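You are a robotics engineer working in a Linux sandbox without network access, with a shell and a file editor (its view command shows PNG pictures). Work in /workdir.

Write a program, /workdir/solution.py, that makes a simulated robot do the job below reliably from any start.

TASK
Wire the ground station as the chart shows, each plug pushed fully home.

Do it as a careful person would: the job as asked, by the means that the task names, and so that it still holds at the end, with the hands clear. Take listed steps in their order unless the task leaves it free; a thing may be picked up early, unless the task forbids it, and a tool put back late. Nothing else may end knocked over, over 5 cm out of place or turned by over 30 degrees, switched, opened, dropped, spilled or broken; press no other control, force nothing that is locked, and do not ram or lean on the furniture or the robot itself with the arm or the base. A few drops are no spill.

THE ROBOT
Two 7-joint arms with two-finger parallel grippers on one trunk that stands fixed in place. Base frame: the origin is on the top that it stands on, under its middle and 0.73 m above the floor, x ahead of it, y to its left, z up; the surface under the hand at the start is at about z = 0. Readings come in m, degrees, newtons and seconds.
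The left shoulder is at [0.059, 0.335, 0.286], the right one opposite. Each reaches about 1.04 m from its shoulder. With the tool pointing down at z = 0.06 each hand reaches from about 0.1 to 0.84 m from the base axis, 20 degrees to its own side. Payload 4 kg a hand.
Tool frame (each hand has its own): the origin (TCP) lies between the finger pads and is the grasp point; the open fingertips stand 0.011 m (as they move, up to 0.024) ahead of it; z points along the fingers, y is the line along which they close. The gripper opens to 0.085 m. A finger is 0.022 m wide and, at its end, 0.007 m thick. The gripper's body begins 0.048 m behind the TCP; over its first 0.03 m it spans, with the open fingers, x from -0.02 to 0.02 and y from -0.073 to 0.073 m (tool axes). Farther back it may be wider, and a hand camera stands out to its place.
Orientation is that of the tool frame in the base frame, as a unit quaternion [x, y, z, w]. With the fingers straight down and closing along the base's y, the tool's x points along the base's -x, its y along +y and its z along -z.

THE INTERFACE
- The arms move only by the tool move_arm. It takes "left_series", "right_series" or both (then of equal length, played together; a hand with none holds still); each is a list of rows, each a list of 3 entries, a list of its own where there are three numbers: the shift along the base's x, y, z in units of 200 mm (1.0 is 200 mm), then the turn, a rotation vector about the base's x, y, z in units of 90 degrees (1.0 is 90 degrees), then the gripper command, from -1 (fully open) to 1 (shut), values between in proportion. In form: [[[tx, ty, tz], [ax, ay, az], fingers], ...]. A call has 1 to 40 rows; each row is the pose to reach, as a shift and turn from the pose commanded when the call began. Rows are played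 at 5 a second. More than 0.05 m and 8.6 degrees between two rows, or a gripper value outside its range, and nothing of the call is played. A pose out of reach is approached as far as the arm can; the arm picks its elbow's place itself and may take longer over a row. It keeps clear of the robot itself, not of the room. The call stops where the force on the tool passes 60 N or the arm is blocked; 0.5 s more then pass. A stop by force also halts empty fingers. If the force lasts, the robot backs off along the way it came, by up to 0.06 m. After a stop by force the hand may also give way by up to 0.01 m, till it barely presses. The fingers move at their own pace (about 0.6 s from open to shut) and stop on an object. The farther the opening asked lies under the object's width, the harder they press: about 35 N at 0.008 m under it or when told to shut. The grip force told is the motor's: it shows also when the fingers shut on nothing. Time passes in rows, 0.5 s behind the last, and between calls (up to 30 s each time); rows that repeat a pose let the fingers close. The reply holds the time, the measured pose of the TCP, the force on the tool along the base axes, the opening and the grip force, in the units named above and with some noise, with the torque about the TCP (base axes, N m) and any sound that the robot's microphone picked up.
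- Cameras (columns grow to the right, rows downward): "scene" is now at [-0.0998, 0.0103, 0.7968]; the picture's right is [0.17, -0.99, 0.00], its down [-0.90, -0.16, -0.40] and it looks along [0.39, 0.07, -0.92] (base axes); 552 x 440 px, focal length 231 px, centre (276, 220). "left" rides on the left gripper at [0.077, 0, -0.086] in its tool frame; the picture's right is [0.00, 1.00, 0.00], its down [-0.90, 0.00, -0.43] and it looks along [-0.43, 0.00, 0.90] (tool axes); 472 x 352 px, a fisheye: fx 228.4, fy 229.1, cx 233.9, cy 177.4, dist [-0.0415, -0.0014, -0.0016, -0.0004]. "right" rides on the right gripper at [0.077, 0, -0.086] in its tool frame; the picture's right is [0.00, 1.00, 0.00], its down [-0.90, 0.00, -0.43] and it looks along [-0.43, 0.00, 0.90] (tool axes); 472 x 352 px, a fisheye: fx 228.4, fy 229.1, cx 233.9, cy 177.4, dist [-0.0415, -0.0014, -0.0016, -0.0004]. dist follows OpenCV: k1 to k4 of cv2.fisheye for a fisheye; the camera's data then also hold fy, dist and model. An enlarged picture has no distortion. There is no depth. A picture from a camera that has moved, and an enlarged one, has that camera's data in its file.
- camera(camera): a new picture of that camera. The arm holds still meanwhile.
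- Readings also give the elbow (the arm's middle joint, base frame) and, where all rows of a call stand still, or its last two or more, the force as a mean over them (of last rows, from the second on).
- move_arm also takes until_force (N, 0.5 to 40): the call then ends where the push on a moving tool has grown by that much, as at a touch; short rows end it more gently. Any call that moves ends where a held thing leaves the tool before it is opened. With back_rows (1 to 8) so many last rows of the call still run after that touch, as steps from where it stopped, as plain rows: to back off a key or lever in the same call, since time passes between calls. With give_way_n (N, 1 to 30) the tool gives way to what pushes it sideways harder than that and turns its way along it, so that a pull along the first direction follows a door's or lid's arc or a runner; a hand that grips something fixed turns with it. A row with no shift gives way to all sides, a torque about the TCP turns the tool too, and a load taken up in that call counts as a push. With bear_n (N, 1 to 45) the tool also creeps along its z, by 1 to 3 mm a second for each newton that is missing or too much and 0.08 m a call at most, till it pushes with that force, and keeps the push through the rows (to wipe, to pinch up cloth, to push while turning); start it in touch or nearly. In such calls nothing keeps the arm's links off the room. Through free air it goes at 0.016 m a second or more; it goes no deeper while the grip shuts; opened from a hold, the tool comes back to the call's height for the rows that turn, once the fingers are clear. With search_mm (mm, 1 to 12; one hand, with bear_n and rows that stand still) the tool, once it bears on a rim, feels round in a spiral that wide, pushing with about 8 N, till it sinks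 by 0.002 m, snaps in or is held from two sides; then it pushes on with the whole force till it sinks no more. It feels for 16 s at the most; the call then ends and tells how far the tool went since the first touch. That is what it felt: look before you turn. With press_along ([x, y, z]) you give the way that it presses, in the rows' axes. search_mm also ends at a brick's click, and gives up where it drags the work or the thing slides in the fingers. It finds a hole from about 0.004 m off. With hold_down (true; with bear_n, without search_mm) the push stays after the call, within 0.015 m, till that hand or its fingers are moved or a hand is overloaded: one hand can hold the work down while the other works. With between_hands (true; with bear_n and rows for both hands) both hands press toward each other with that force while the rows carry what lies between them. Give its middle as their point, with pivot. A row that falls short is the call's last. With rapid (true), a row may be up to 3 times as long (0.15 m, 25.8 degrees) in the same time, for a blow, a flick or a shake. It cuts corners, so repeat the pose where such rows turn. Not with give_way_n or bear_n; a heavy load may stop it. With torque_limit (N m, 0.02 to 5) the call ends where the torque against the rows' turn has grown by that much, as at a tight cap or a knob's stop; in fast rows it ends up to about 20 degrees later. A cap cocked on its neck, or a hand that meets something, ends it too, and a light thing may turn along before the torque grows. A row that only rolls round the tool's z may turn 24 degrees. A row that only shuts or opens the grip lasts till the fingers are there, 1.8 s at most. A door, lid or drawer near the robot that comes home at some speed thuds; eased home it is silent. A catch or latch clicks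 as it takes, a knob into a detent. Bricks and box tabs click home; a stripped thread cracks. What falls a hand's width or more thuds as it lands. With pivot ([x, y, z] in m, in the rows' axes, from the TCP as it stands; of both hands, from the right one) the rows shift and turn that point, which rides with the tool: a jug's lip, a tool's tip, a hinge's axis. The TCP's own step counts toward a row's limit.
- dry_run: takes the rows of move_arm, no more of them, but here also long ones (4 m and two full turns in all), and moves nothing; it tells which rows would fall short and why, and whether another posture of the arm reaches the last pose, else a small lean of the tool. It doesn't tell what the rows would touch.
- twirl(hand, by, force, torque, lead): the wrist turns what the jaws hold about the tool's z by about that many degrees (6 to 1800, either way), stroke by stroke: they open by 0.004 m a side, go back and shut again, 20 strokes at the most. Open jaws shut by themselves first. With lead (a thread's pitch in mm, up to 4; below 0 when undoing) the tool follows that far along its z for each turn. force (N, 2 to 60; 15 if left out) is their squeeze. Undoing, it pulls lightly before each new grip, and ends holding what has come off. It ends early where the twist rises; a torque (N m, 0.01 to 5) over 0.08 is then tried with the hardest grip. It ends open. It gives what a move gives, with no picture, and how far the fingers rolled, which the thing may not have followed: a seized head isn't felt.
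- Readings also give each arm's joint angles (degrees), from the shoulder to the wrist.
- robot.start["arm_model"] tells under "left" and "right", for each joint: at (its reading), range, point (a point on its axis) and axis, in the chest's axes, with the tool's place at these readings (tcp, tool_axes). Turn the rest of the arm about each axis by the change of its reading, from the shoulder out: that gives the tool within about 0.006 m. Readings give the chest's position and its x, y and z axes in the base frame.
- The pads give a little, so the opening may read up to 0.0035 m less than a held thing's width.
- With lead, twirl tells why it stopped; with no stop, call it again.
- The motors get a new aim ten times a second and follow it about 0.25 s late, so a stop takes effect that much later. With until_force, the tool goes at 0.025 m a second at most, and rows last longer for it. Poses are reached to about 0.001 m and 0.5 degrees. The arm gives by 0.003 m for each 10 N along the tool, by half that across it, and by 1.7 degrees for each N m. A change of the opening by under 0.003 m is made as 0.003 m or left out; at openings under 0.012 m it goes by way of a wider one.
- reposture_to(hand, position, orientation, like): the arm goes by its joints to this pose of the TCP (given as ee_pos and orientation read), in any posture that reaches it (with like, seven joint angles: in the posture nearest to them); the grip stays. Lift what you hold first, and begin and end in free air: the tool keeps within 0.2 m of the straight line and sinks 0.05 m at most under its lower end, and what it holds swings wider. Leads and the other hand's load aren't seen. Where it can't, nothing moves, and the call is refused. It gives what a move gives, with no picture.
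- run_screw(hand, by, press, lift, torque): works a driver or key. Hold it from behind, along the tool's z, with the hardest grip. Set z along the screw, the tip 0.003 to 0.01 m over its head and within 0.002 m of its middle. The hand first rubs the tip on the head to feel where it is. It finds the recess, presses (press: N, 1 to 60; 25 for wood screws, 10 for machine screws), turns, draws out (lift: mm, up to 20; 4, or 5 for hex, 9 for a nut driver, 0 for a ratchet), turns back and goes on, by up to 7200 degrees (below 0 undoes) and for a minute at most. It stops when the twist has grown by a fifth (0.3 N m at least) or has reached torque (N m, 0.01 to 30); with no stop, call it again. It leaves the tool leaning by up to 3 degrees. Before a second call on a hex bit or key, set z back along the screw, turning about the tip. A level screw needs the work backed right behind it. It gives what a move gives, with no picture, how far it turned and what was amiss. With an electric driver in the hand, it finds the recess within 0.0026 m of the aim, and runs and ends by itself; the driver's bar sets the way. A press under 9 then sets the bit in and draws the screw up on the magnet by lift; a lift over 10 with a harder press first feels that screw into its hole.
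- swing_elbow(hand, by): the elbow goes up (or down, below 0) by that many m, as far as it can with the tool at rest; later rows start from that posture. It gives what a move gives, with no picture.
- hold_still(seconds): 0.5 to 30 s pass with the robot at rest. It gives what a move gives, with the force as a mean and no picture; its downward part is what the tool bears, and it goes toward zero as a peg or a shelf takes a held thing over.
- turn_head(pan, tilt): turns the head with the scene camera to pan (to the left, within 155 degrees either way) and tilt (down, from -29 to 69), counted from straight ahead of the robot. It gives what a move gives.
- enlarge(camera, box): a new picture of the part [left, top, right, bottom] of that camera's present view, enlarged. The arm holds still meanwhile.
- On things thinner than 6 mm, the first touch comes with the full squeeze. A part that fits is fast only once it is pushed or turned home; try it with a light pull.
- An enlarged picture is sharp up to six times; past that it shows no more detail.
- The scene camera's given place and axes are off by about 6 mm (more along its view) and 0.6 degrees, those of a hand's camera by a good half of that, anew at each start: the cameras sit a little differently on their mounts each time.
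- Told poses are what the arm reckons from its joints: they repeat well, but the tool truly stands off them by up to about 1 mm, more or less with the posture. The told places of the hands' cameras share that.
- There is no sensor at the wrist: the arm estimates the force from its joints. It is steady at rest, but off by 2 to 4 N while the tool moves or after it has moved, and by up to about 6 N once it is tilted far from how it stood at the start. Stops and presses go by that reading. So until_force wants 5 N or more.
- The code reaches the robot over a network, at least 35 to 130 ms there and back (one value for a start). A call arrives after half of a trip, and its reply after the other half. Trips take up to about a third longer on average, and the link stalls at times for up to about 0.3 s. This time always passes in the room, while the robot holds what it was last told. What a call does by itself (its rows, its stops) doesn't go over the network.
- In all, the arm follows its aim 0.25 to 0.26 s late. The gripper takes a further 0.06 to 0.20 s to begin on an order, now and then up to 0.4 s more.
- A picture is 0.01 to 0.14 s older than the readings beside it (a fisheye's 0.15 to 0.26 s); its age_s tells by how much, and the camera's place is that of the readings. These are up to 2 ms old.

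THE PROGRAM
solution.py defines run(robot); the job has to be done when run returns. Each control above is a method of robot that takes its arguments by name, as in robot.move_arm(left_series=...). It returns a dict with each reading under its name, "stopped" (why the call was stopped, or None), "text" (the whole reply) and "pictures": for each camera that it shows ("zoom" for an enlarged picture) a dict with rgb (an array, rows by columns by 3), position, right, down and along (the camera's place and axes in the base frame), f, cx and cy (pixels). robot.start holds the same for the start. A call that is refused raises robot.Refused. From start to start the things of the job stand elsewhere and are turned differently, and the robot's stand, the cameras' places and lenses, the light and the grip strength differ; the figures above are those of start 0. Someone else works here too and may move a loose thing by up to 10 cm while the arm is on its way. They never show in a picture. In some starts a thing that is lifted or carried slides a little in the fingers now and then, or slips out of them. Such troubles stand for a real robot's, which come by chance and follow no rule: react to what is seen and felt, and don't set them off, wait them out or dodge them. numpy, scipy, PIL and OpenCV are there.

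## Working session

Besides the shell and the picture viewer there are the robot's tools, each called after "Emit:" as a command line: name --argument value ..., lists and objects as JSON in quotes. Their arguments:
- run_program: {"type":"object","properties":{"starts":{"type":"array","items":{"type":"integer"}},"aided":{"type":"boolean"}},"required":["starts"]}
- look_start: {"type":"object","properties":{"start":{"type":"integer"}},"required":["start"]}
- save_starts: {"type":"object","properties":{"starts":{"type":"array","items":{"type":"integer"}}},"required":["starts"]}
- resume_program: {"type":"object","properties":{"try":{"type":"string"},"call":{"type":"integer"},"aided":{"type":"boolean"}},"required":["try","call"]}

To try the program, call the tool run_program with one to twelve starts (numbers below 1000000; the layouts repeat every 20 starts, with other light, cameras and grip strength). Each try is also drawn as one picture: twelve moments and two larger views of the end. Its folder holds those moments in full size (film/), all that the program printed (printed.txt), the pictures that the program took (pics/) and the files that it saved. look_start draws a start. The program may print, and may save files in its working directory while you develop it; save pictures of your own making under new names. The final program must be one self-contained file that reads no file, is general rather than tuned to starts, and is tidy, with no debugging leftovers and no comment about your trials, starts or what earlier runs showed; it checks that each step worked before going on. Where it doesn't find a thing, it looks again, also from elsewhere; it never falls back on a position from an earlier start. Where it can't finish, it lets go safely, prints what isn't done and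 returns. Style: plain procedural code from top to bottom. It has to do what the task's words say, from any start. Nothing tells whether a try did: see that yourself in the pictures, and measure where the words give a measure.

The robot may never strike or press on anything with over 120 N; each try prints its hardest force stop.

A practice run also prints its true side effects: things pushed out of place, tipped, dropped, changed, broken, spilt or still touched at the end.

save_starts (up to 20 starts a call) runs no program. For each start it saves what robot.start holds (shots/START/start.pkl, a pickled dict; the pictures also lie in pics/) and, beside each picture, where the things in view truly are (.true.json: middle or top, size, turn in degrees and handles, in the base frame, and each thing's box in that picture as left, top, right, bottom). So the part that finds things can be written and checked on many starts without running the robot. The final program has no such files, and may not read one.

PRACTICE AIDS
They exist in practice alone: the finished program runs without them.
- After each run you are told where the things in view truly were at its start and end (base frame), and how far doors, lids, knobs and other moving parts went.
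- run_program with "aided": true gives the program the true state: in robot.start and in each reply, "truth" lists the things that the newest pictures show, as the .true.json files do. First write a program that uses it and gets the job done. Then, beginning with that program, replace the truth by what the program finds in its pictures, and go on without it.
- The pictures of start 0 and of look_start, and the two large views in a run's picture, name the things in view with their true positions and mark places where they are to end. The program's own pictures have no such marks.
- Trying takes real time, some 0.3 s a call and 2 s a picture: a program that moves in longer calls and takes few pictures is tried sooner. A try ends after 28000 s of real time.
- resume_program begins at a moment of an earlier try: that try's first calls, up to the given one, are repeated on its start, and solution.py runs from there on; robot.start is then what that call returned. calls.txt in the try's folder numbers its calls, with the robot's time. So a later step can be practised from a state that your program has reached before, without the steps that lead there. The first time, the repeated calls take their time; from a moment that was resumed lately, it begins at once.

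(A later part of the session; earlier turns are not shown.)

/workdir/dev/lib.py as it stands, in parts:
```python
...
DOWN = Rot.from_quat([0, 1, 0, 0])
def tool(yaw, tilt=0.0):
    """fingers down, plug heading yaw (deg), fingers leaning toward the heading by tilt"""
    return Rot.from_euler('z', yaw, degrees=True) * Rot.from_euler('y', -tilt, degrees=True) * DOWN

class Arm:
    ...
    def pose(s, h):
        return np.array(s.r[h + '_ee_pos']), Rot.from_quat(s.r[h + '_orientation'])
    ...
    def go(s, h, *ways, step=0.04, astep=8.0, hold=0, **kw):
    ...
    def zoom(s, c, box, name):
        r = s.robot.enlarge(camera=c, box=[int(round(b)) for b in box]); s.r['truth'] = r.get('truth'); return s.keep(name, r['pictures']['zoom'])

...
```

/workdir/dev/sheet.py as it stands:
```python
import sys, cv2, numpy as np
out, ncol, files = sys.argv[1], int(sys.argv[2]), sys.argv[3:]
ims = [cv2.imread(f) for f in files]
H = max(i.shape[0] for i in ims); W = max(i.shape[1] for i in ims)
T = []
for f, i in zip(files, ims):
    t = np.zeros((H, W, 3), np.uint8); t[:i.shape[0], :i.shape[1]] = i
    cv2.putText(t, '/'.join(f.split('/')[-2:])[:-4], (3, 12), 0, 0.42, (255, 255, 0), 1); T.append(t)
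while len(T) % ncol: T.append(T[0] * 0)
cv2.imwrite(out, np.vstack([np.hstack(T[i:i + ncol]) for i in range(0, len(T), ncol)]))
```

```bash
cd /workdir; cat runs/009_start*/log.txt | sed 's/F \[[^]]*\] w [0-9. ]*//; s/real.*//'
```

```text
[-16.1, 31.6, -51.8, 84.9, 25.2, 75.7, 142.1] [-31.7, 30.3, -70.2, 80.7, 28.4, 88.2, 143.4]
go right 9 rows t 3.1 [0.3008, -0.5204, 0.2604] [0.341, 0.94, 0.0, 0.001] J [-104.0, 16.2, -79.3, 111.0, 17.4, 66.8, 158.2] None 
go left 7 rows t 5.3 [0.3494, 0.4202, 0.2497] [-0.344, 0.939, 0.002, 0.0] J [-58.8, 6.3, -44.9, 113.3, 5.2, 62.4, 151.4] None 
flip left [-58.8, 6.3, -44.9, 113.3, 5.2, 62.4, 151.4] [-59.9, 6.6, -46.5, 113.2, -174.4, -62.5, -29.4] 18.2 None
go left 9 rows t 20.7 [0.3495, 0.3001, 0.0694] [-0.706, 0.708, 0.002, 0.001] J [-13.6, 26.9, -25.5, 132.9, -152.1, -25.3, -125.0] None 
      elbow [0.2408, 0.3799, 0.662] [360.0, -70.0]
go left 14 rows t 24.1 [0.44, 0.2594, 0.0706] [-0.002, 1.0, -0.003, -0.001] J [-23.0, 42.2, -49.3, 115.2, -133.8, -44.4, -54.6] None 
      elbow [0.314, 0.446, 0.601] [260.0, -160.0]
go left 14 rows t 27.5 [0.3002, -0.1501, 0.0697] [0.709, 0.705, 0.004, 0.0] J [33.3, 62.4, -62.7, 84.0, -122.4, -69.5, -14.0] None 
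      elbow [0.374, 0.1339, 0.4861] [200.0, -190.0]
go left 14 rows t 31.0 [0.4404, -0.1994, 0.0705] [-0.001, 1.0, -0.001, 0.002] J [38.8, 66.2, -45.3, 52.6, -137.4, -74.4, -74.8] None 
      elbow [0.3629, 0.0961, 0.46] [260.0, -110.0]
go left 14 rows t 34.4 [0.2494, 0.0998, 0.0697] [0.708, -0.706, -0.001, 0.001] J [30.4, 27.4, -26.0, 131.6, -152.7, -26.0, -168.8] None 
      elbow [0.2277, 0.238, 0.6609] [360.0, -30.0]
go left 14 rows t 37.8 [0.4409, 0.0998, 0.0694] [0.001, 1.0, 0.0, -0.001] J [-0.5, 48.4, -51.1, 103.9, -132.5, -52.0, -72.8] None 
      elbow [0.371, 0.3409, 0.5689] [270.0, -140.0]
go left 14 rows t 41.3 [0.2995, 0.2499, 0.0706] [0.707, 0.707, -0.001, 0.0] J [-31.9, 50.5, -78.2, 138.7, -111.8, -54.4, -5.5] None 
      elbow [0.3271, 0.508, 0.5579] [200.0, -240.0]
go left 14 rows t 44.7 [0.4406, 0.1998, 0.0691] [0.0, 1.0, 0.001, 0.0] J [-16.4, 46.5, -54.6, 112.3, -128.9, -49.5, -66.5] None 
      elbow [0.3471, 0.4229, 0.579] [260.0, -150.0]
go left 11 rows t 47.5 [0.2992, 0.5503, 0.261] [-0.34, 0.94, -0.003, 0.004] J [-105.3, 24.7, -84.0, 108.4, -154.3, -70.4, -26.9] None 
      elbow [0.0041, 0.491, 0.6711]
{'stopped': None, 'text': 'left hand would fall short: row 2, 3, 4, 5 (row 2: joint 4 at its end (1 is at the shoulder); short by 0.098 m and 0.0 degrees; no clear posture reaches the last pose from here; it does with the tool turned by [-15.0, 0.0, 0.0] degrees about the base axes)', 'left hand would fall short': 'row 2, 3, 4, 5 (row 2: joint 4 at its end (1 is at the shoulder); short by 0.098 m and 0.0 degrees; no clear posture reaches the last pose from here; it does with the tool turned by [-15.0, 0.0, 0.0] degrees about the base axes)', 'pictures': {}}
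[2.5, 21.8, 37.6, 89.8, -13.7, 73.1, -142.9] [52.1, 25.5, 2.4, 69.2, -1.0, 85.4, 130.1]
go right 7 rows t 2.1 [0.2201, -0.1698, 0.2794] [0.175, 0.985, 0.002, 0.001] J [47.8, -9.4, 2.6, 120.3, 0.5, 68.9, 114.4] None 
go left 4 rows t 3.6 [0.3495, 0.4194, 0.2499] [0.0, 1.0, -0.001, 0.002] J [16.7, 2.8, 36.2, 115.5, -2.0, 62.1, -159.6] None 
flip left [16.7, 2.8, 36.2, 115.5, -2.0, 62.1, -159.6] [51.5, 4.9, 75.0, 116.2, 174.4, -62.2, 26.0] 17.5 None
go left 8 rows t 19.8 [0.5297, 0.4902, 0.0695] [-0.383, 0.924, -0.001, -0.001] J [14.1, 53.1, 58.3, 95.7, 129.2, -61.7, 15.3] None 
      elbow [0.392, 0.2549, 0.534] [190.0, -200.0]
go left 14 rows t 24.0 [0.6097, 0.3096, 0.0712] [0.382, 0.924, 0.0, -0.003] J [23.1, 50.9, 38.8, 82.8, 145.5, -58.7, 68.4] None 
      elbow [0.3649, 0.2072, 0.548] [120.0, -260.0]
go left 14 rows t 28.1 [0.32, 0.06, 0.0694] [0.924, 0.383, -0.002, 0.0] J [62.2, 31.5, 22.5, 119.1, 158.3, -33.3, 110.7] None 
      elbow [0.169, 0.1361, 0.643] [80.0, -330.0]
go left 14 rows t 31.6 [0.2601, -0.03, 0.0702] [0.383, 0.924, 0.003, 0.002] J [92.8, 40.5, 47.2, 112.7, 138.6, -45.3, 23.5] None 
      elbow [0.0541, 0.0529, 0.603] [180.0, -110.0]
go left 14 rows t 35.0 [0.1506, 0.0399, 0.0695] [0.924, 0.383, 0.0, -0.003] J [90.2, 26.0, 23.1, 131.8, 157.0, -26.2, 86.6] None 
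      elbow [0.0649, 0.1429, 0.6629] [100.0, -170.0]
go left 14 rows t 38.4 [0.4496, 0.1506, 0.0703] [0.383, 0.924, 0.001, 0.0] J [55.5, 41.8, 46.7, 109.3, 138.9, -47.3, 58.5] None 
      elbow [0.227, 0.1001, 0.596] [150.0, -260.0]
go left 14 rows t 41.9 [0.3495, 0.3896, 0.0701] [-0.381, 0.925, 0.002, 0.0] J [35.8, 40.2, 68.8, 134.3, 122.7, -45.3, 30.1] None 
      elbow [0.2889, 0.1761, 0.6041] [200.0, -230.0]
go left 14 rows t 45.5 [0.421, 0.1091, 0.0962] [0.385, 0.923, -0.007, 0.005] J [63.4, 38.1, 48.6, 110.1, 141.0, -49.1, 51.3] stopped in row 14 (left hand): the force on the tool passed its limit at 64 N (the readings are from after the stop); the commanded pose is now the measured one 
     ['stops so far: 1, the hardest at 64 N', 'stopped in row 14 (left hand): the force on the tool passed its limit at 64 N (the readings are from after the stop); the commanded pose is now the measured one']
      elbow [0.1848, 0.0979, 0.6141] [150.0, -230.0]
go left 13 rows t 48.8 [0.2992, 0.5507, 0.2598] [-0.341, 0.94, -0.002, 0.0] J [26.0, 18.2, 87.8, 111.4, 160.4, -69.2, 29.1] None 
     ['stops so far: 1, the hardest at 64 N']
      elbow [0.1888, 0.2799, 0.6841]
{'stopped': None, 'text': 'left hand would fall short: row 2, 3, 5 (row 2: joint 4 at its end (1 is at the shoulder); short by 0.112 m and 0.0 degrees; no clear posture reaches the last pose from here; it does with the tool turned by [-15.0, 0.0, 0.0] degrees about the base axes)', 'left hand would fall short': 'row 2, 3, 5 (row 2: joint 4 at its end (1 is at the shoulder); short by 0.112 m and 0.0 degrees; no clear posture reaches the last pose from here; it does with the tool turned by [-15.0, 0.0, 0.0] degrees about the base axes)', 'pictures': {}}
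```

```bash
cd /workdir
cat > solution.py <<'EOF'
import sys; sys.path.insert(0, '/workdir/dev')
from lib import *
def G(w): return 1 - 2 * w / 0.085
def plugs(a):
    T = a.r['truth']; out = []
    for t in T:
        if 'lead' in t['name']: cs = np.array(t['corners'])
        if 'plug' in t['name']:
            c = np.array(t['centre']); e = cs[np.argmin(np.linalg.norm(cs - c, axis=1))]
            out.append((t['name'][0], c, np.degrees(np.arctan2(*(c - e)[1::-1]))))
    return out
def near(a, p):
    return min(plugs(a), key=lambda q: np.linalg.norm(q[1][:2] - p[:2]))
box = [194, 170, 274, 250]
def run(robot):
    a = Arm(robot); sys.stdout = open('log.txt', 'w', buffering=1)
    a.go('right', ([0.30, -0.52, 0.26], tool(-40), G(0.012)))
    _, c, h = near(a, np.array([0.45, 0.203])); print(c, h)
    d = np.array([np.cos(np.radians(h)), np.sin(np.radians(h)), 0])
    R = Rot.from_euler('z', h, degrees=True) * Rot.from_euler('x', -25, degrees=True) * DOWN
    z = R.apply([0, 0, 1]); print(z)
    T = np.array([c[0], c[1], 0.0077]) + 0.0013 * z - 0.003 * d
    P = T - 0.0244 * z
    a.go('left', ([0.38, 0.2, 0.2], tool(h), G(0.021)), (P - 0.06 * z, R), (P - 0.02 * z, R))
    a.go('left', (P, R), until_force=8, step=0.004)
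    a.zoom('left', box, 'g0')
    p, Q = a.pose('left')
    a.go('left', (p, Q, 1), hold=3)
    a.zoom('left', box, 'g1')
    a.go('left', (P - 0.02 * z, R), ([0.39, 0.2, 0.06], tool(h)), step=0.02, astep=5)
    a.zoom('left', box, 'g2'); print(near(a, P))
    a.go('left', ([0.39, 0.2, 0.033], tool(h)), hold=1)
    a.go('left', ([0.39, 0.2, 0.033], tool(h), G(0.024)), hold=2)
    a.zoom('left', box, 'g3'); print(near(a, P))
    a.go('left', ([0.39, 0.2, 0.029], tool(h)), ([0.39, 0.2, 0.029], tool(h), 1), hold=3)
    a.zoom('left', box, 'g4')
    for k, (dy, dz) in enumerate([(0.003, 0), (0.002, 0), (0, -0.002), (0.0012, 0.0), (0.003, 0.002)]):
        a.go('left', *([([0.39, 0.2, 0.08], tool(h))] if k == 0 else []), ([0.435, 0.2618 + dy, 0.042 + 0.023 + dz], tool(0)), hold=1)
        p, Q = a.pose('left')
        if k < 4:
            r = a.go('left', (p + [0.03, 0, 0], Q), until_force=14, step=0.003)
        else:
            r = a.go('left', (p + [0.03, 0, 0], Q), until_force=5, step=0.003)
            p, Q = a.pose('left')
            r = a.go('left', (p, Q), hold=3, bear_n=18, search_mm=5, press_along=[1, 0, 0])
            print(r['text'].split('\n')[-3:], [k for k in r if not k.startswith(('left_', 'right_'))])
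        a.zoom('left', box, 'i%d' % k); print(near(a, np.array([0.46, 0.26])))
        p, Q = a.pose('left')
        a.go('left', (p - [0.02, 0, 0], Q), until_force=30, step=0.003)
EOF
```

```text
(no output)
```

Emit:
run_program --starts '[16]' --aided true

```text
start 16: the program ran to its end; ended at 49 s after 34 calls; force stops 0; side effects: gs lead2 a is still touched; picture: runs/010_start16/film.png
truly, at the start (base frame, m): power lead middle [0.251, -0.14, 0.003]; power plug middle [0.265, 0.081, 0.006], turned -84.0 degrees; power plug middle [0.233, -0.36, 0.006], turned -72.0 degrees; video lead middle [0.243, -0.065, 0.003]; video plug middle [0.26, 0.158, 0.006], turned -69.0 degrees; video plug middle [0.224, -0.288, 0.006], turned -70.0 degrees; power lead middle [0.391, -0.01, 0.003]; power plug middle [0.45, 0.203, 0.006], turned -109.0 degrees; power plug middle [0.334, -0.223, 0.006], turned 71.0 degrees; video lead middle [0.418, 0.079, 0.004]; video plug middle [0.416, 0.302, 0.006], turned 163.0 degrees; video plug middle [0.399, -0.144, 0.006], turned 77.0 degrees; power lead middle [0.43, -0.113, 0.003]; power plug middle [0.444, 0.108, 0.006], turned -19.0 degrees; power plug middle [0.417, -0.333, 0.006], turned 78.0 degrees; wiring chart middle [0.643, -0.001, 0.133], turned -88.0 degrees
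truly, at the end (base frame, m): power lead middle [0.251, -0.14, 0.003]; power plug middle [0.265, 0.081, 0.006], turned -84.0 degrees; power plug middle [0.233, -0.36, 0.006], turned -72.0 degrees; video lead middle [0.243, -0.065, 0.003]; video plug middle [0.26, 0.158, 0.006], turned -69.0 degrees; video plug middle [0.224, -0.288, 0.006], turned -70.0 degrees; power lead middle [0.371, 0.093, 0.015]; power plug middle [0.44, 0.262, 0.043], turned -162.0 degrees; power plug middle [0.353, -0.126, 0.006], turned 177.0 degrees; video lead middle [0.391, 0.083, 0.003]; video plug middle [0.416, 0.302, 0.006], turned -75.0 degrees; video plug middle [0.395, -0.134, 0.006], turned -66.0 degrees; power lead middle [0.43, -0.113, 0.003]; power plug middle [0.444, 0.108, 0.006], turned -19.0 degrees; power plug middle [0.417, -0.333, 0.006], turned 78.0 degrees; scrap tray middle [0.388, -0.46, 0.012], turned -90.0 degrees
```

```bash
cd /workdir; cat runs/010_start*/log.txt | sed 's/J \[[^]]*\]//; s/real.*//; s/stopped in row/STOP/; s/(left hand): the force on the tool changed.*got//' | cut -c1-420; cd runs/010_start16; python3 ../../dev/sheet.py ../../tmp/a.png 5 g?.png i?.png; python3 -c "
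import cv2; i=cv2.imread('../../tmp/a.png'); cv2.imwrite('../../tmp/a.png',cv2.resize(i,None,fx=0.7,fy=0.7,interpolation=cv2.INTER_AREA))"
```

```text
go right 10 rows t 2.8 [0.3, -0.5205, 0.2603] [0.343, 0.939, 0.001, 0.0] F [-0.3, 0.7, 0.1] w 0.0116 0.0  None 
[0.45  0.203 0.006] 75.96375653207353
[ 0.40999994 -0.10249998 -0.90630779]
go left 16 rows t 7.0 [0.4319, 0.2042, 0.0466] [-0.603, 0.768, -0.173, 0.133] F [-2.3, -0.2, -0.2] w 0.0209 0.0  None 
go left 5 rows t 8.5 [0.4394, 0.2032, 0.0291] [-0.6, 0.771, -0.169, 0.132] F [-2.3, 0.8, 0.2] w 0.0209 0.1  None 
go left 4 rows t 10.2 [0.4391, 0.2032, 0.0296] [-0.6, 0.771, -0.168, 0.133] F [-1.4, -0.2, 1.9] w 0.0128 38.2  None 
go left 6 rows t 12.0 [0.3907, 0.1996, 0.0596] [-0.615, 0.789, 0.0, -0.001] F [1.2, 1.9, -0.1] w 0.0128 37.8  None 
('p', array([0.391, 0.203, 0.034]), np.float64(74.05460409907715))
go left 2 rows t 13.0 [0.3893, 0.2001, 0.0331] [-0.615, 0.789, -0.002, 0.0] F [0.0, 0.0, 2.4] w 0.0125 38.0  None 
go left 3 rows t 14.2 [0.3898, 0.2001, 0.033] [-0.615, 0.789, -0.001, 0.0] F [-0.1, 1.1, 0.2] w 0.0244 0.1  None 
('p', array([0.391, 0.208, 0.006]), np.float64(90.0))
go left 5 rows t 16.0 [0.3904, 0.1993, 0.0289] [-0.617, 0.787, 0.002, 0.002] F [0.2, 1.4, 2.0] w 0.0119 37.8  None 
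go left 13 rows t 19.2 [0.4354, 0.2651, 0.0647] [0.002, 1.0, 0.003, -0.001] F [0.2, 0.2, 0.1] w 0.0119 38.3  None 
go left 11 rows t 21.3 [0.4436, 0.2647, 0.0647] [0.003, 1.0, 0.003, -0.006] F [1.2, 1.4, -0.1] w 0.0119 37.5  STOP 8  
     ["STOP 8 "]
('p', array([0.451, 0.265, 0.042]), np.float64(0.0))
go left 7 rows t 23.4 [0.4239, 0.2656, 0.0656] [0.003, 1.0, 0.003, -0.002] F [2.5, 1.0, -0.8] w 0.0119 37.8  None 
go left 2 rows t 24.3 [0.4348, 0.2634, 0.0638] [-0.003, 1.0, -0.003, 0.002] F [-0.5, 1.8, 0.1] w 0.0119 37.8  None 
go left 10 rows t 26.6 [0.448, 0.2617, 0.0648] [0.003, 1.0, -0.005, -0.001] F [-0.1, -3.0, 0.2] w 0.0119 38.1  STOP 8  
     ["STOP 8 "]
('p', array([0.455, 0.262, 0.042]), np.float64(0.0))
go left 7 rows t 28.6 [0.428, 0.2629, 0.0639] [-0.002, 1.0, 0.0, 0.003] F [1.1, 1.4, -0.7] w 0.0119 37.6  None 
go left 2 rows t 29.5 [0.435, 0.2625, 0.0628] [-0.002, 1.0, -0.004, -0.001] F [-0.5, 1.1, -0.9] w 0.0119 37.5  None 
go left 10 rows t 31.6 [0.4436, 0.2619, 0.0643] [0.001, 1.0, -0.004, -0.007] F [-1.2, -0.4, 2.1] w 0.0119 38.1  STOP 7  
     ["STOP 7 "]
('p', array([0.451, 0.262, 0.042]), np.float64(0.0))
go left 7 rows t 33.6 [0.4253, 0.2624, 0.063] [0.001, 1.0, 0.0, -0.003] F [1.0, 0.3, -0.6] w 0.0119 37.7  None 
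go left 2 rows t 34.6 [0.4346, 0.2627, 0.0653] [0.0, 1.0, 0.0, 0.002] F [-0.6, 0.5, -0.5] w 0.0119 37.7  None 
go left 11 rows t 37.0 [0.4504, 0.2616, 0.0646] [0.001, 1.0, -0.003, 0.0] F [1.4, 0.2, -1.3] w 0.0119 37.5  STOP 10  
     ["STOP 10 "]
('p', array([0.458, 0.262, 0.042]), np.float64(0.0))
go left 7 rows t 39.1 [0.4291, 0.263, 0.065] [0.001, 1.0, -0.003, 0.0] F [0.2, 1.7, -1.1] w 0.0119 37.1  None 
go left 2 rows t 40.0 [0.435, 0.2641, 0.0672] [-0.004, 1.0, 0.002, 0.0] F [-0.4, 0.4, -0.5] w 0.0119 38.3  None 
go left 10 rows t 41.8 [0.4437, 0.2647, 0.0665] [-0.003, 1.0, 0.003, -0.003] F [0.1, 1.4, -1.9] w 0.0119 37.7  STOP 6  
     ["STOP 6 "]
go left 4 rows t 46.5 [0.4539, 0.2621, 0.066] [0.002, 1.0, -0.005, -0.019] F [-1.4, 0.2, -0.7] w 0.0119 37.4  STOP 4 (left hand): it sank and bears again, or is held from two sides; the commanded pose is now the measured one 
     ['the left tool went since the first touch: [0.0102, -0.0027, -0.0008]', 'heard: snap', 'STOP 4 (left hand): it sank and bears again, or is held from two sides; the commanded pose is now the measured one']
['head pan, tilt: [-3.6, 61.4]', 'heard: snap', 'STOP 4 (left hand): it sank and bears again, or is held from two sides; the commanded pose is now the measured one'] ['stopped', 'text', 'time_s', "left joints allow a turn about the tool's z of", 'the left tool went since the first touch', 'chest position', 'chest axes', 'head pan, tilt', 'heard', 'stopped in row 4 (left hand)', 'truth', 'pictures']
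('p', array([0.46 , 0.262, 0.043]), np.float64(0.0))
go left 7 rows t 48.5 [0.4345, 0.262, 0.0658] [0.003, 1.0, -0.005, -0.02] F [1.7, 0.5, -0.2] w 0.0119 37.4  None 
     ['heard: pop']
```

View /workdir/tmp/a.png

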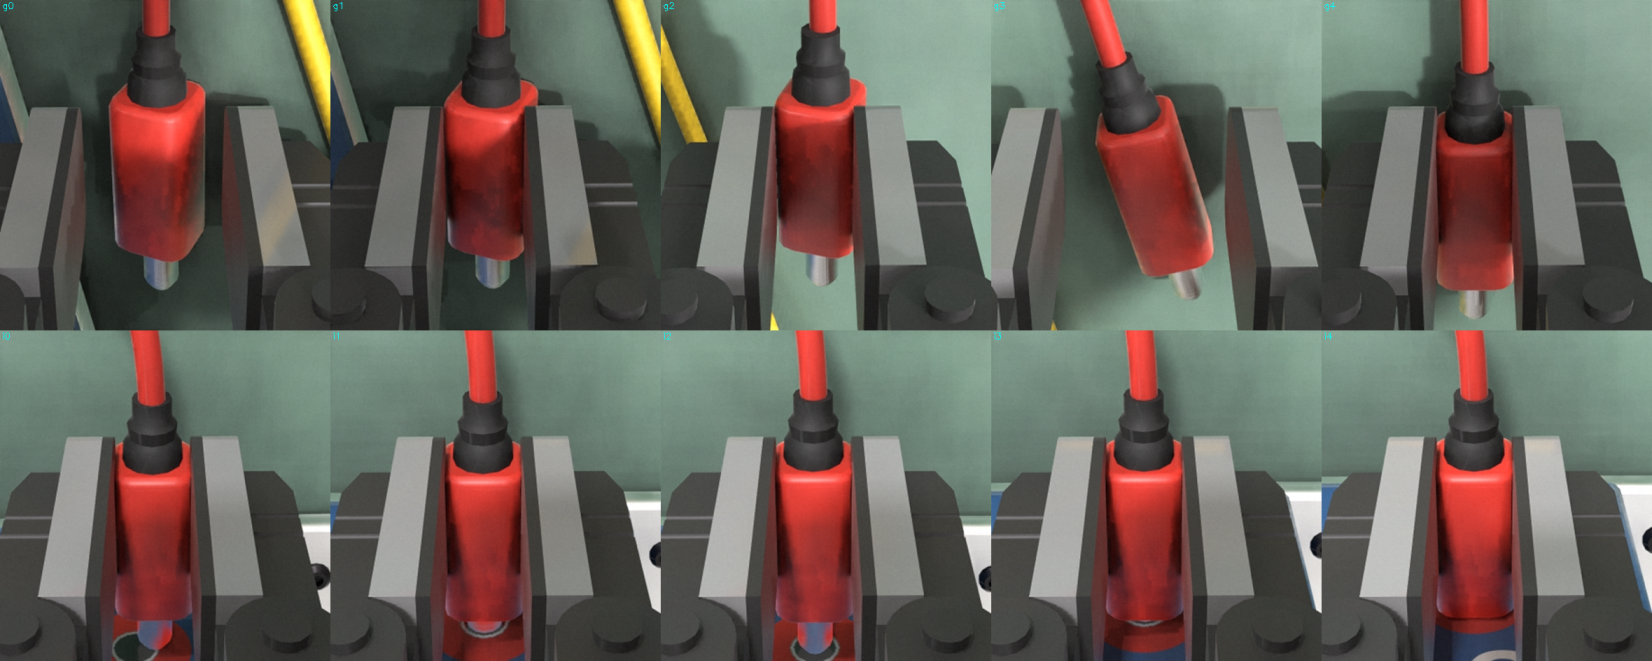

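```bash
cd /workdir && ls && cat dev/lib.py && cat dev/p1_basic.py
```

```text
dev
pics
runs
shots
solution.py
start0
survey
tmp
import numpy as np, pickle, json, os, time
import cv2
from scipy.spatial.transform import Rotation as Rot, Slerp

DOWN = Rot.from_quat([0, 1, 0, 0])
def tool(yaw, tilt=0.0):
    """fingers down, plug heading yaw (deg), fingers leaning toward the heading by tilt"""
    return Rot.from_euler('z', yaw, degrees=True) * Rot.from_euler('y', -tilt, degrees=True) * DOWN

class Arm:
    def __init__(s, robot):
        s.robot = robot; s.r = dict(robot.start); s.g = {'left': -1, 'right': -1}; s.n = 0; s.log = []
        for h in s.g:
            if s.r[h + '_gripper_width'] < 0.08:
                s.g[h] = 1 if s.r[h+'_grip_force'] > 10 else 1 - 2 * s.r[h + '_gripper_width'] / 0.085
    def pose(s, h):
        return np.array(s.r[h + '_ee_pos']), Rot.from_quat(s.r[h + '_orientation'])
    def upd(s, r):
        s.r.update(r); return r
    def rows(s, h, ways, step=0.04, astep=8.0):
        p0, R0 = s.pose(h); p, R = p0, R0; rows = []
        for w in ways:
            q, Q = np.array(w[0], float), w[1]
            if len(w) > 2: s.g[h] = w[2]
            rv = (Q * R.inv()).as_rotvec()
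            n = max(1, int(np.ceil(max(np.linalg.norm(q - p) / step, np.degrees(np.linalg.norm(rv)) / astep))))
            for i in range(1, n + 1):
                pi = p + (q - p) * i / n; Ri = Rot.from_rotvec(rv * i / n) * R
                rows.append((pi, Ri, s.g[h]))
            p, R = q, Q
        return rows
    def go(s, h, *ways, step=0.04, astep=8.0, hold=0, **kw):
        rows = s.rows(h, ways, step, astep); rows += [rows[-1]] * hold
        while rows:
            p0, R0 = s.pose(h)
            ser = [[((p - p0) / 0.2).tolist(), ((R * R0.inv()).as_rotvec() / (np.pi / 2)).tolist(), float(g)] for p, R, g in rows[:40]]
            rows = rows[40:]
            t = time.time()
            r = s.upd(s.robot.move_arm(**{h + '_series': ser}, **kw))
            print('go', h, len(ser), 'rows', 't', r['time_s'], r[h + '_ee_pos'], r[h + '_orientation'], 'F', r[h + '_contact_force'], 'w', r[h + '_gripper_width'], r[h + '_grip_force'], 'J', r[h + '_joint angles'], r['stopped'], 'real %.1f' % (time.time() - t))
            extra = [l for l in r['text'].split('\n') if not l.startswith(('left', 'right', 'chest', 'head', 'time_s'))]
            if extra: print('    ', extra)
            if r['stopped']: break
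        return r
    def keep(s, name, p):
        p = dict(p)
        for h in ('left', 'right'):
            p[h + '_pos'] = s.r[h + '_ee_pos']; p[h + '_quat'] = s.r[h + '_orientation']; p[h + '_w'] = s.r[h + '_gripper_width']
        p['truth'] = s.r.get('truth')
        pickle.dump(p, open(name + '.pkl', 'wb'))
        cv2.imwrite(name + '.png', p['rgb'][..., ::-1])
        return p
    def cam(s, c, name):
        r = s.robot.camera(camera=c); s.r['truth'] = r.get('truth'); return s.keep(name, r['pictures'][c])
    def zoom(s, c, box, name):
        r = s.robot.enlarge(camera=c, box=[int(round(b)) for b in box]); s.r['truth'] = r.get('truth'); return s.keep(name, r['pictures']['zoom'])

def proj(p, P):
    d = np.asarray(P, float) - p['position']
    x, y, z = d @ p['right'], d @ p['down'], d @ p['along']
    if p.get('model') == 'fisheye':
        r = np.hypot(x, y) + 1e-12; th = np.arctan2(r, z); k = p['dist']
        td = th * (1 + k[0] * th**2 + k[1] * th**4 + k[2] * th**6 + k[3] * th**8)
        return np.stack([p['cx'] + p['f'] * td * x / r, p['cy'] + p['fy'] * td * y / r], -1)
    return np.stack([p['cx'] + p['f'] * x / z, p['cy'] + p.get('fy', p['f']) * y / z], -1)

def ray(p, uv):
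    uv = np.asarray(uv, float)
    x = (uv[..., 0] - p['cx']) / p['f']; y = (uv[..., 1] - p['cy']) / p.get('fy', p['f'])
    if p.get('model') == 'fisheye':
        td = np.hypot(x, y) + 1e-12; th = td.copy(); k = p['dist']
        for _ in range(10):
            th = td / (1 + k[0] * th**2 + k[1] * th**4 + k[2] * th**6 + k[3] * th**8)
        x, y, z = np.sin(th) * x / td, np.sin(th) * y / td, np.cos(th)
    else:
        z = np.ones_like(x)
    d = x[..., None] * p['right'] + y[..., None] * p['down'] + z[..., None] * p['along']
    return d / np.linalg.norm(d, axis=-1, keepdims=True)

def onz(p, uv, z):
    d = ray(p, uv); return p['position'] + d * ((z - p['position'][2]) / d[..., 2])[..., None]
"""Wires the ground station as its chart shows.

Each lead is taken by one plug after the other. The head camera finds the station, reads the chart and
follows the cords; the hand cameras do the fine work at the plugs and at the sockets.
"""
import itertools

import cv2
import numpy as np
from scipy import ndimage
from scipy.optimize import least_squares, minimize
from scipy.spatial import cKDTree
from scipy.spatial.transform import Rotation

RED, YELLOW = 0, 1
COLOUR_NAMES = ('power', 'video')
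HANDS = ('left', 'right')
UP = np.array([0.0, 0.0, 1.0])

# The station's own measures in metres. Its frame: u into the socket faces, v to the left, z up.
SOCKET_V = 0.246 - np.array([0, 0.052, 0.112, 0.164, 0.216, 0.276, 0.328, 0.380, 0.440, 0.492])
SOCKET_COLOURS = (RED, YELLOW, YELLOW, RED, YELLOW, RED, RED, RED, YELLOW, RED)
SOCKET_Z = 0.042
RING_RADIUS = 0.009


# ---------------------------------------------------------------- geometry

def heading_vector(angle):
    return np.array([np.cos(angle), np.sin(angle), 0.0])


def wrap(angle):
    return (angle + np.pi) % (2 * np.pi) - np.pi


def unit(vector):
    return vector / (np.linalg.norm(vector, axis=-1, keepdims=True) + 1e-12)


def to_base(station, u, v, z=0.0):
    """Station coordinates as a point of the base frame."""
    u, v, z = (np.asarray(a, float)[..., None] for a in np.broadcast_arrays(u, v, z))
    return station['origin'] + u * heading_vector(station['yaw']) + v * heading_vector(station['yaw'] + np.pi / 2) + z * UP


def to_station(station, points):
    """The u and v of base frame points."""
    shift = np.asarray(points)[..., :2] - station['origin'][:2]
    return np.stack([shift @ heading_vector(station['yaw'] + turn)[:2] for turn in (0, np.pi / 2)], -1)


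def project(picture, points):
    """Pixel places of base frame points."""
    d = np.asarray(points, float) - picture['position']
    x, y, z = d @ picture['right'], d @ picture['down'], d @ picture['along']
    if picture.get('model') == 'fisheye':
        r = np.hypot(x, y) + 1e-12
        theta = np.arctan2(r, z)
        scale = theta * (1 + sum(k * theta ** (2 * i + 2) for i, k in enumerate(picture['dist']))) / r
    else:
        scale = 1 / np.maximum(z, 1e-6)
    return np.stack([picture['cx'] + picture['f'] * x * scale,
                     picture['cy'] + picture.get('fy', picture['f']) * y * scale], -1) - 0.5


def back_project(picture, pixels, point, normal):
    """Where the rays of an undistorted picture's pixels meet a plane."""
    pixels = np.asarray(pixels, float) + 0.5
    rays = ((pixels[..., :1] - picture['cx']) / picture['f'] * picture['right']
            + (pixels[..., 1:] - picture['cy']) / picture.get('fy', picture['f']) * picture['down'] + picture['along'])
    return picture['position'] + rays * (((point - picture['position']) @ normal) / (rays @ normal))[..., None]


def resample(pictures, points):
    """The colours that the pictures show at a grid of points, and where any picture shows them."""
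    out = np.zeros(points.shape, np.float32)
    best = np.zeros(points.shape[:2], np.float32)
    for picture in pictures:
        px = project(picture, points).astype(np.float32)
        height, width = picture['rgb'].shape[:2]
        inset = np.minimum(np.minimum(px[..., 0], width - 1 - px[..., 0]), np.minimum(px[..., 1], height - 1 - px[..., 1]))
        take = inset > best
        out[take] = cv2.remap(picture['rgb'].astype(np.float32), px[..., 0], px[..., 1], cv2.INTER_LINEAR)[take]
        best = np.maximum(best, inset)
    return out, best > 0


def ramp(value, low, high):
    return np.clip((value - low) / (high - low), 0, 1)


def colour_maps(rgb):
    """How red and how yellow each pixel is, from 0 to 1."""
    r, g, b = (rgb[..., i].astype(np.float32) for i in range(3))
    warm = (r - g) / (r + g + 12)
    golden = (g - b) / (g + b + 12)
    red = ramp(warm, 0.10, 0.36) * (1 - ramp(golden, 0.25, 0.45) * (1 - ramp(warm, 0.25, 0.4)))
    yellow = ramp(golden, 0.22, 0.48) * ramp(warm, -0.07, 0.02) * (1 - ramp(warm, 0.25, 0.4))
    return np.stack([red, yellow]).astype(np.float32)


# ---------------------------------------------------------------- the station in the head camera

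def ring_spots(pictures, height):
    """Base frame places and colours of small red and yellow spots, taken to lie at that height."""
    spots = []
    for picture in pictures:
        maps = colour_maps(picture['rgb'])
        for colour in (RED, YELLOW):
            mask = ndimage.binary_fill_holes(maps[colour] > 0.5).astype(np.uint8)
            mask = cv2.morphologyEx(mask, cv2.MORPH_CLOSE, np.ones((2, 2), np.uint8))
            _, _, stats, centres = cv2.connectedComponentsWithStats(mask)
            for (_, _, w, h, area), centre in zip(stats[1:], centres[1:]):
                point = back_project(picture, centre, height * UP, UP)
                pixel = (point - picture['position']) @ picture['along'] / picture['f']
                if 3e-5 < area * pixel ** 2 < 3.2e-4 and max(w, h) * pixel < 0.026:
                    spots.append((point[0], point[1], colour))
    return np.array(spots).reshape(-1, 3)


def fit_station(points, sockets):
    """The station frame that puts those sockets nearest to the points."""
    v = SOCKET_V[sockets]
    slope, middle = np.polyfit(v, np.asarray(points)[:, :2], 1)
    left = unit(slope)
    origin = np.mean(np.asarray(points)[:, :2] - v[:, None] * left, 0)
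    return {'origin': np.append(origin, 0.0), 'yaw': np.arctan2(left[1], left[0]) - np.pi / 2}


def find_station(pictures):
    """Matches the row of socket rings. Gives the station frame, or None."""
    spots = ring_spots(pictures, SOCKET_Z)
    colours = np.array(SOCKET_COLOURS)
    best, best_score = None, 5.0
    for a, b in itertools.permutations(spots, 2):
        gap = np.linalg.norm(a[:2] - b[:2])
        for i, j in itertools.combinations(range(len(colours)), 2):
            span = SOCKET_V[i] - SOCKET_V[j]
            if j < i + 4 or (colours[i], colours[j]) != (a[2], b[2]) or abs(gap - span) > 0.03 * span:
                continue
            places = a[:2] + (b[:2] - a[:2]) * ((SOCKET_V[i] - SOCKET_V) / span)[:, None]
            miss = np.linalg.norm(places[:, None] - spots[:, :2], axis=2) + (colours[:, None] != spots[:, 2])
            score = np.sum(1 - ramp(miss.min(1), 0.001, 0.007))
            seen = np.flatnonzero(miss.min(1) < 0.005)
            if score > best_score:
                station = fit_station(spots[miss.argmin(1)[seen]], seen)
                if station['origin'] @ heading_vector(station['yaw']) > 0:
                    best, best_score = dict(station, seen=seen, points=spots[miss.argmin(1)[seen], :2]), score
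    return best
```

```bash
cd /workdir && cat dev/t1.py && cat solution.py && ls runs survey/0 shots/0 tmp | head -150
```

```text
import sys, glob, pickle, json, time; sys.path.insert(0,'/workdir/dev')
from p1_basic import *
def load(s,pat): return [pickle.load(open(f,'rb')) for f in sorted(glob.glob(f'/workdir/survey/{s}/{pat}*.pkl'))]
if __name__=='__main__':
    ims=[]
    for s in range(20):
        t=time.time(); st=find_station(load(s,'find')); t=time.time()-t
        st2=find_station(load(s,'table'))
        T=json.load(open(f'shots/{s}/pics/000_scene.true.json'))['things']
        pl=to_station(st2,np.array([t['centre'] for t in T if 'plug' in t['name']]))
        ch=[to_station(st2,t['centre']).round(3) for t in T if 'chart' in t['name']]
        print(s,st['origin'].round(3)[:2],np.degrees(st['yaw']).round(1),len(st['seen']),len(st2['seen']),np.linalg.norm(st['origin']-st2['origin']).round(4),'%.2fs'%t,ch,np.sort(pl[:,0])[::-1][:4].round(3))
        U,V=np.meshgrid(np.arange(0.06,-0.34,-0.001),np.arange(0.42,-0.44,-0.001),indexing='ij')
        im,ok=resample(load(s,'table'),to_base(st2,U,V,0.003))
        im=np.clip(im*110/np.median(im[...,1]),0,255).astype(np.uint8)[...,::-1].copy()
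        cv2.putText(im,str(s),(5,25),0,0.8,(255,255,255),2); ims.append(im)
    for k in range(2): cv2.imwrite(f'tmp/m{k}.png',np.vstack([np.hstack(ims[i:i+2]) for i in range(k*10,k*10+10,2)]))
import sys; sys.path.insert(0, '/workdir/dev')
from lib import *
def G(w): return 1 - 2 * w / 0.085
def plugs(a):
    T = a.r['truth']; out = []
    for t in T:
        if 'lead' in t['name']: cs = np.array(t['corners'])
        if 'plug' in t['name']:
            c = np.array(t['centre']); e = cs[np.argmin(np.linalg.norm(cs - c, axis=1))]
            out.append((t['name'][0], c, np.degrees(np.arctan2(*(c - e)[1::-1]))))
    return out
def near(a, p):
    return min(plugs(a), key=lambda q: np.linalg.norm(q[1][:2] - p[:2]))
box = [194, 170, 274, 250]
def run(robot):
    a = Arm(robot); sys.stdout = open('log.txt', 'w', buffering=1)
    a.go('right', ([0.30, -0.52, 0.26], tool(-40), G(0.012)))
    _, c, h = near(a, np.array([0.45, 0.203])); print(c, h)
    d = np.array([np.cos(np.radians(h)), np.sin(np.radians(h)), 0])
    R = Rot.from_euler('z', h, degrees=True) * Rot.from_euler('x', -25, degrees=True) * DOWN
    z = R.apply([0, 0, 1]); print(z)
    T = np.array([c[0], c[1], 0.0077]) + 0.0013 * z - 0.003 * d
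    P = T - 0.0244 * z
    a.go('left', ([0.38, 0.2, 0.2], tool(h), G(0.021)), (P - 0.06 * z, R), (P - 0.02 * z, R))
    a.go('left', (P, R), until_force=8, step=0.004)
    a.zoom('left', box, 'g0')
    p, Q = a.pose('left')
    a.go('left', (p, Q, 1), hold=3)
    a.zoom('left', box, 'g1')
    a.go('left', (P - 0.02 * z, R), ([0.39, 0.2, 0.06], tool(h)), step=0.02, astep=5)
    a.zoom('left', box, 'g2'); print(near(a, P))
    a.go('left', ([0.39, 0.2, 0.033], tool(h)), hold=1)
    a.go('left', ([0.39, 0.2, 0.033], tool(h), G(0.024)), hold=2)
    a.zoom('left', box, 'g3'); print(near(a, P))
    a.go('left', ([0.39, 0.2, 0.029], tool(h)), ([0.39, 0.2, 0.029], tool(h), 1), hold=3)
    a.zoom('left', box, 'g4')
    for k, (dy, dz) in enumerate([(0.003, 0), (0.002, 0), (0, -0.002), (0.0012, 0.0), (0.003, 0.002)]):
        a.go('left', *([([0.39, 0.2, 0.08], tool(h))] if k == 0 else []), ([0.435, 0.2618 + dy, 0.042 + 0.023 + dz], tool(0)), hold=1)
        p, Q = a.pose('left')
        if k < 4:
            r = a.go('left', (p + [0.03, 0, 0], Q), until_force=14, step=0.003)
        else:
            r = a.go('left', (p + [0.03, 0, 0], Q), until_force=5, step=0.003)
            p, Q = a.pose('left')
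            r = a.go('left', (p, Q), hold=3, bear_n=18, search_mm=5, press_along=[1, 0, 0])
            print(r['text'].split('\n')[-3:], [k for k in r if not k.startswith(('left_', 'right_'))])
        a.zoom('left', box, 'i%d' % k); print(near(a, np.array([0.46, 0.26])))
        p, Q = a.pose('left')
        a.go('left', (p - [0.02, 0, 0], Q), until_force=30, step=0.003)
runs:
002_start1
003_start0
004_start0
005_start0
006_start0
007_start0
007_start1
007_start2
007_start3
007_start4
007_start5
007_start6
007_start7
007_start8
007_start9
008_start10
008_start11
008_start12
008_start13
008_start14
008_start15
008_start16
008_start17
008_start18
008_start19
009_start0
009_start3
010_start16

shots/0:
pics
start.pkl

survey/0:
calls.txt
chart0.pkl
chart0.png
film
film.png
find0.pkl
find0.png
find1.pkl
find1.png
first.pkl
first.png
fl.pkl
fl.png
fr.pkl
fr.png
full.pkl
full.png
pics
printed.txt
solution.py
table0.pkl
table0.png
table1.pkl
table1.png

tmp:
a.png
b.png
ba.py
m0.png
m1.png
sheet0.png
sheet1.png
t.py
top.py
```

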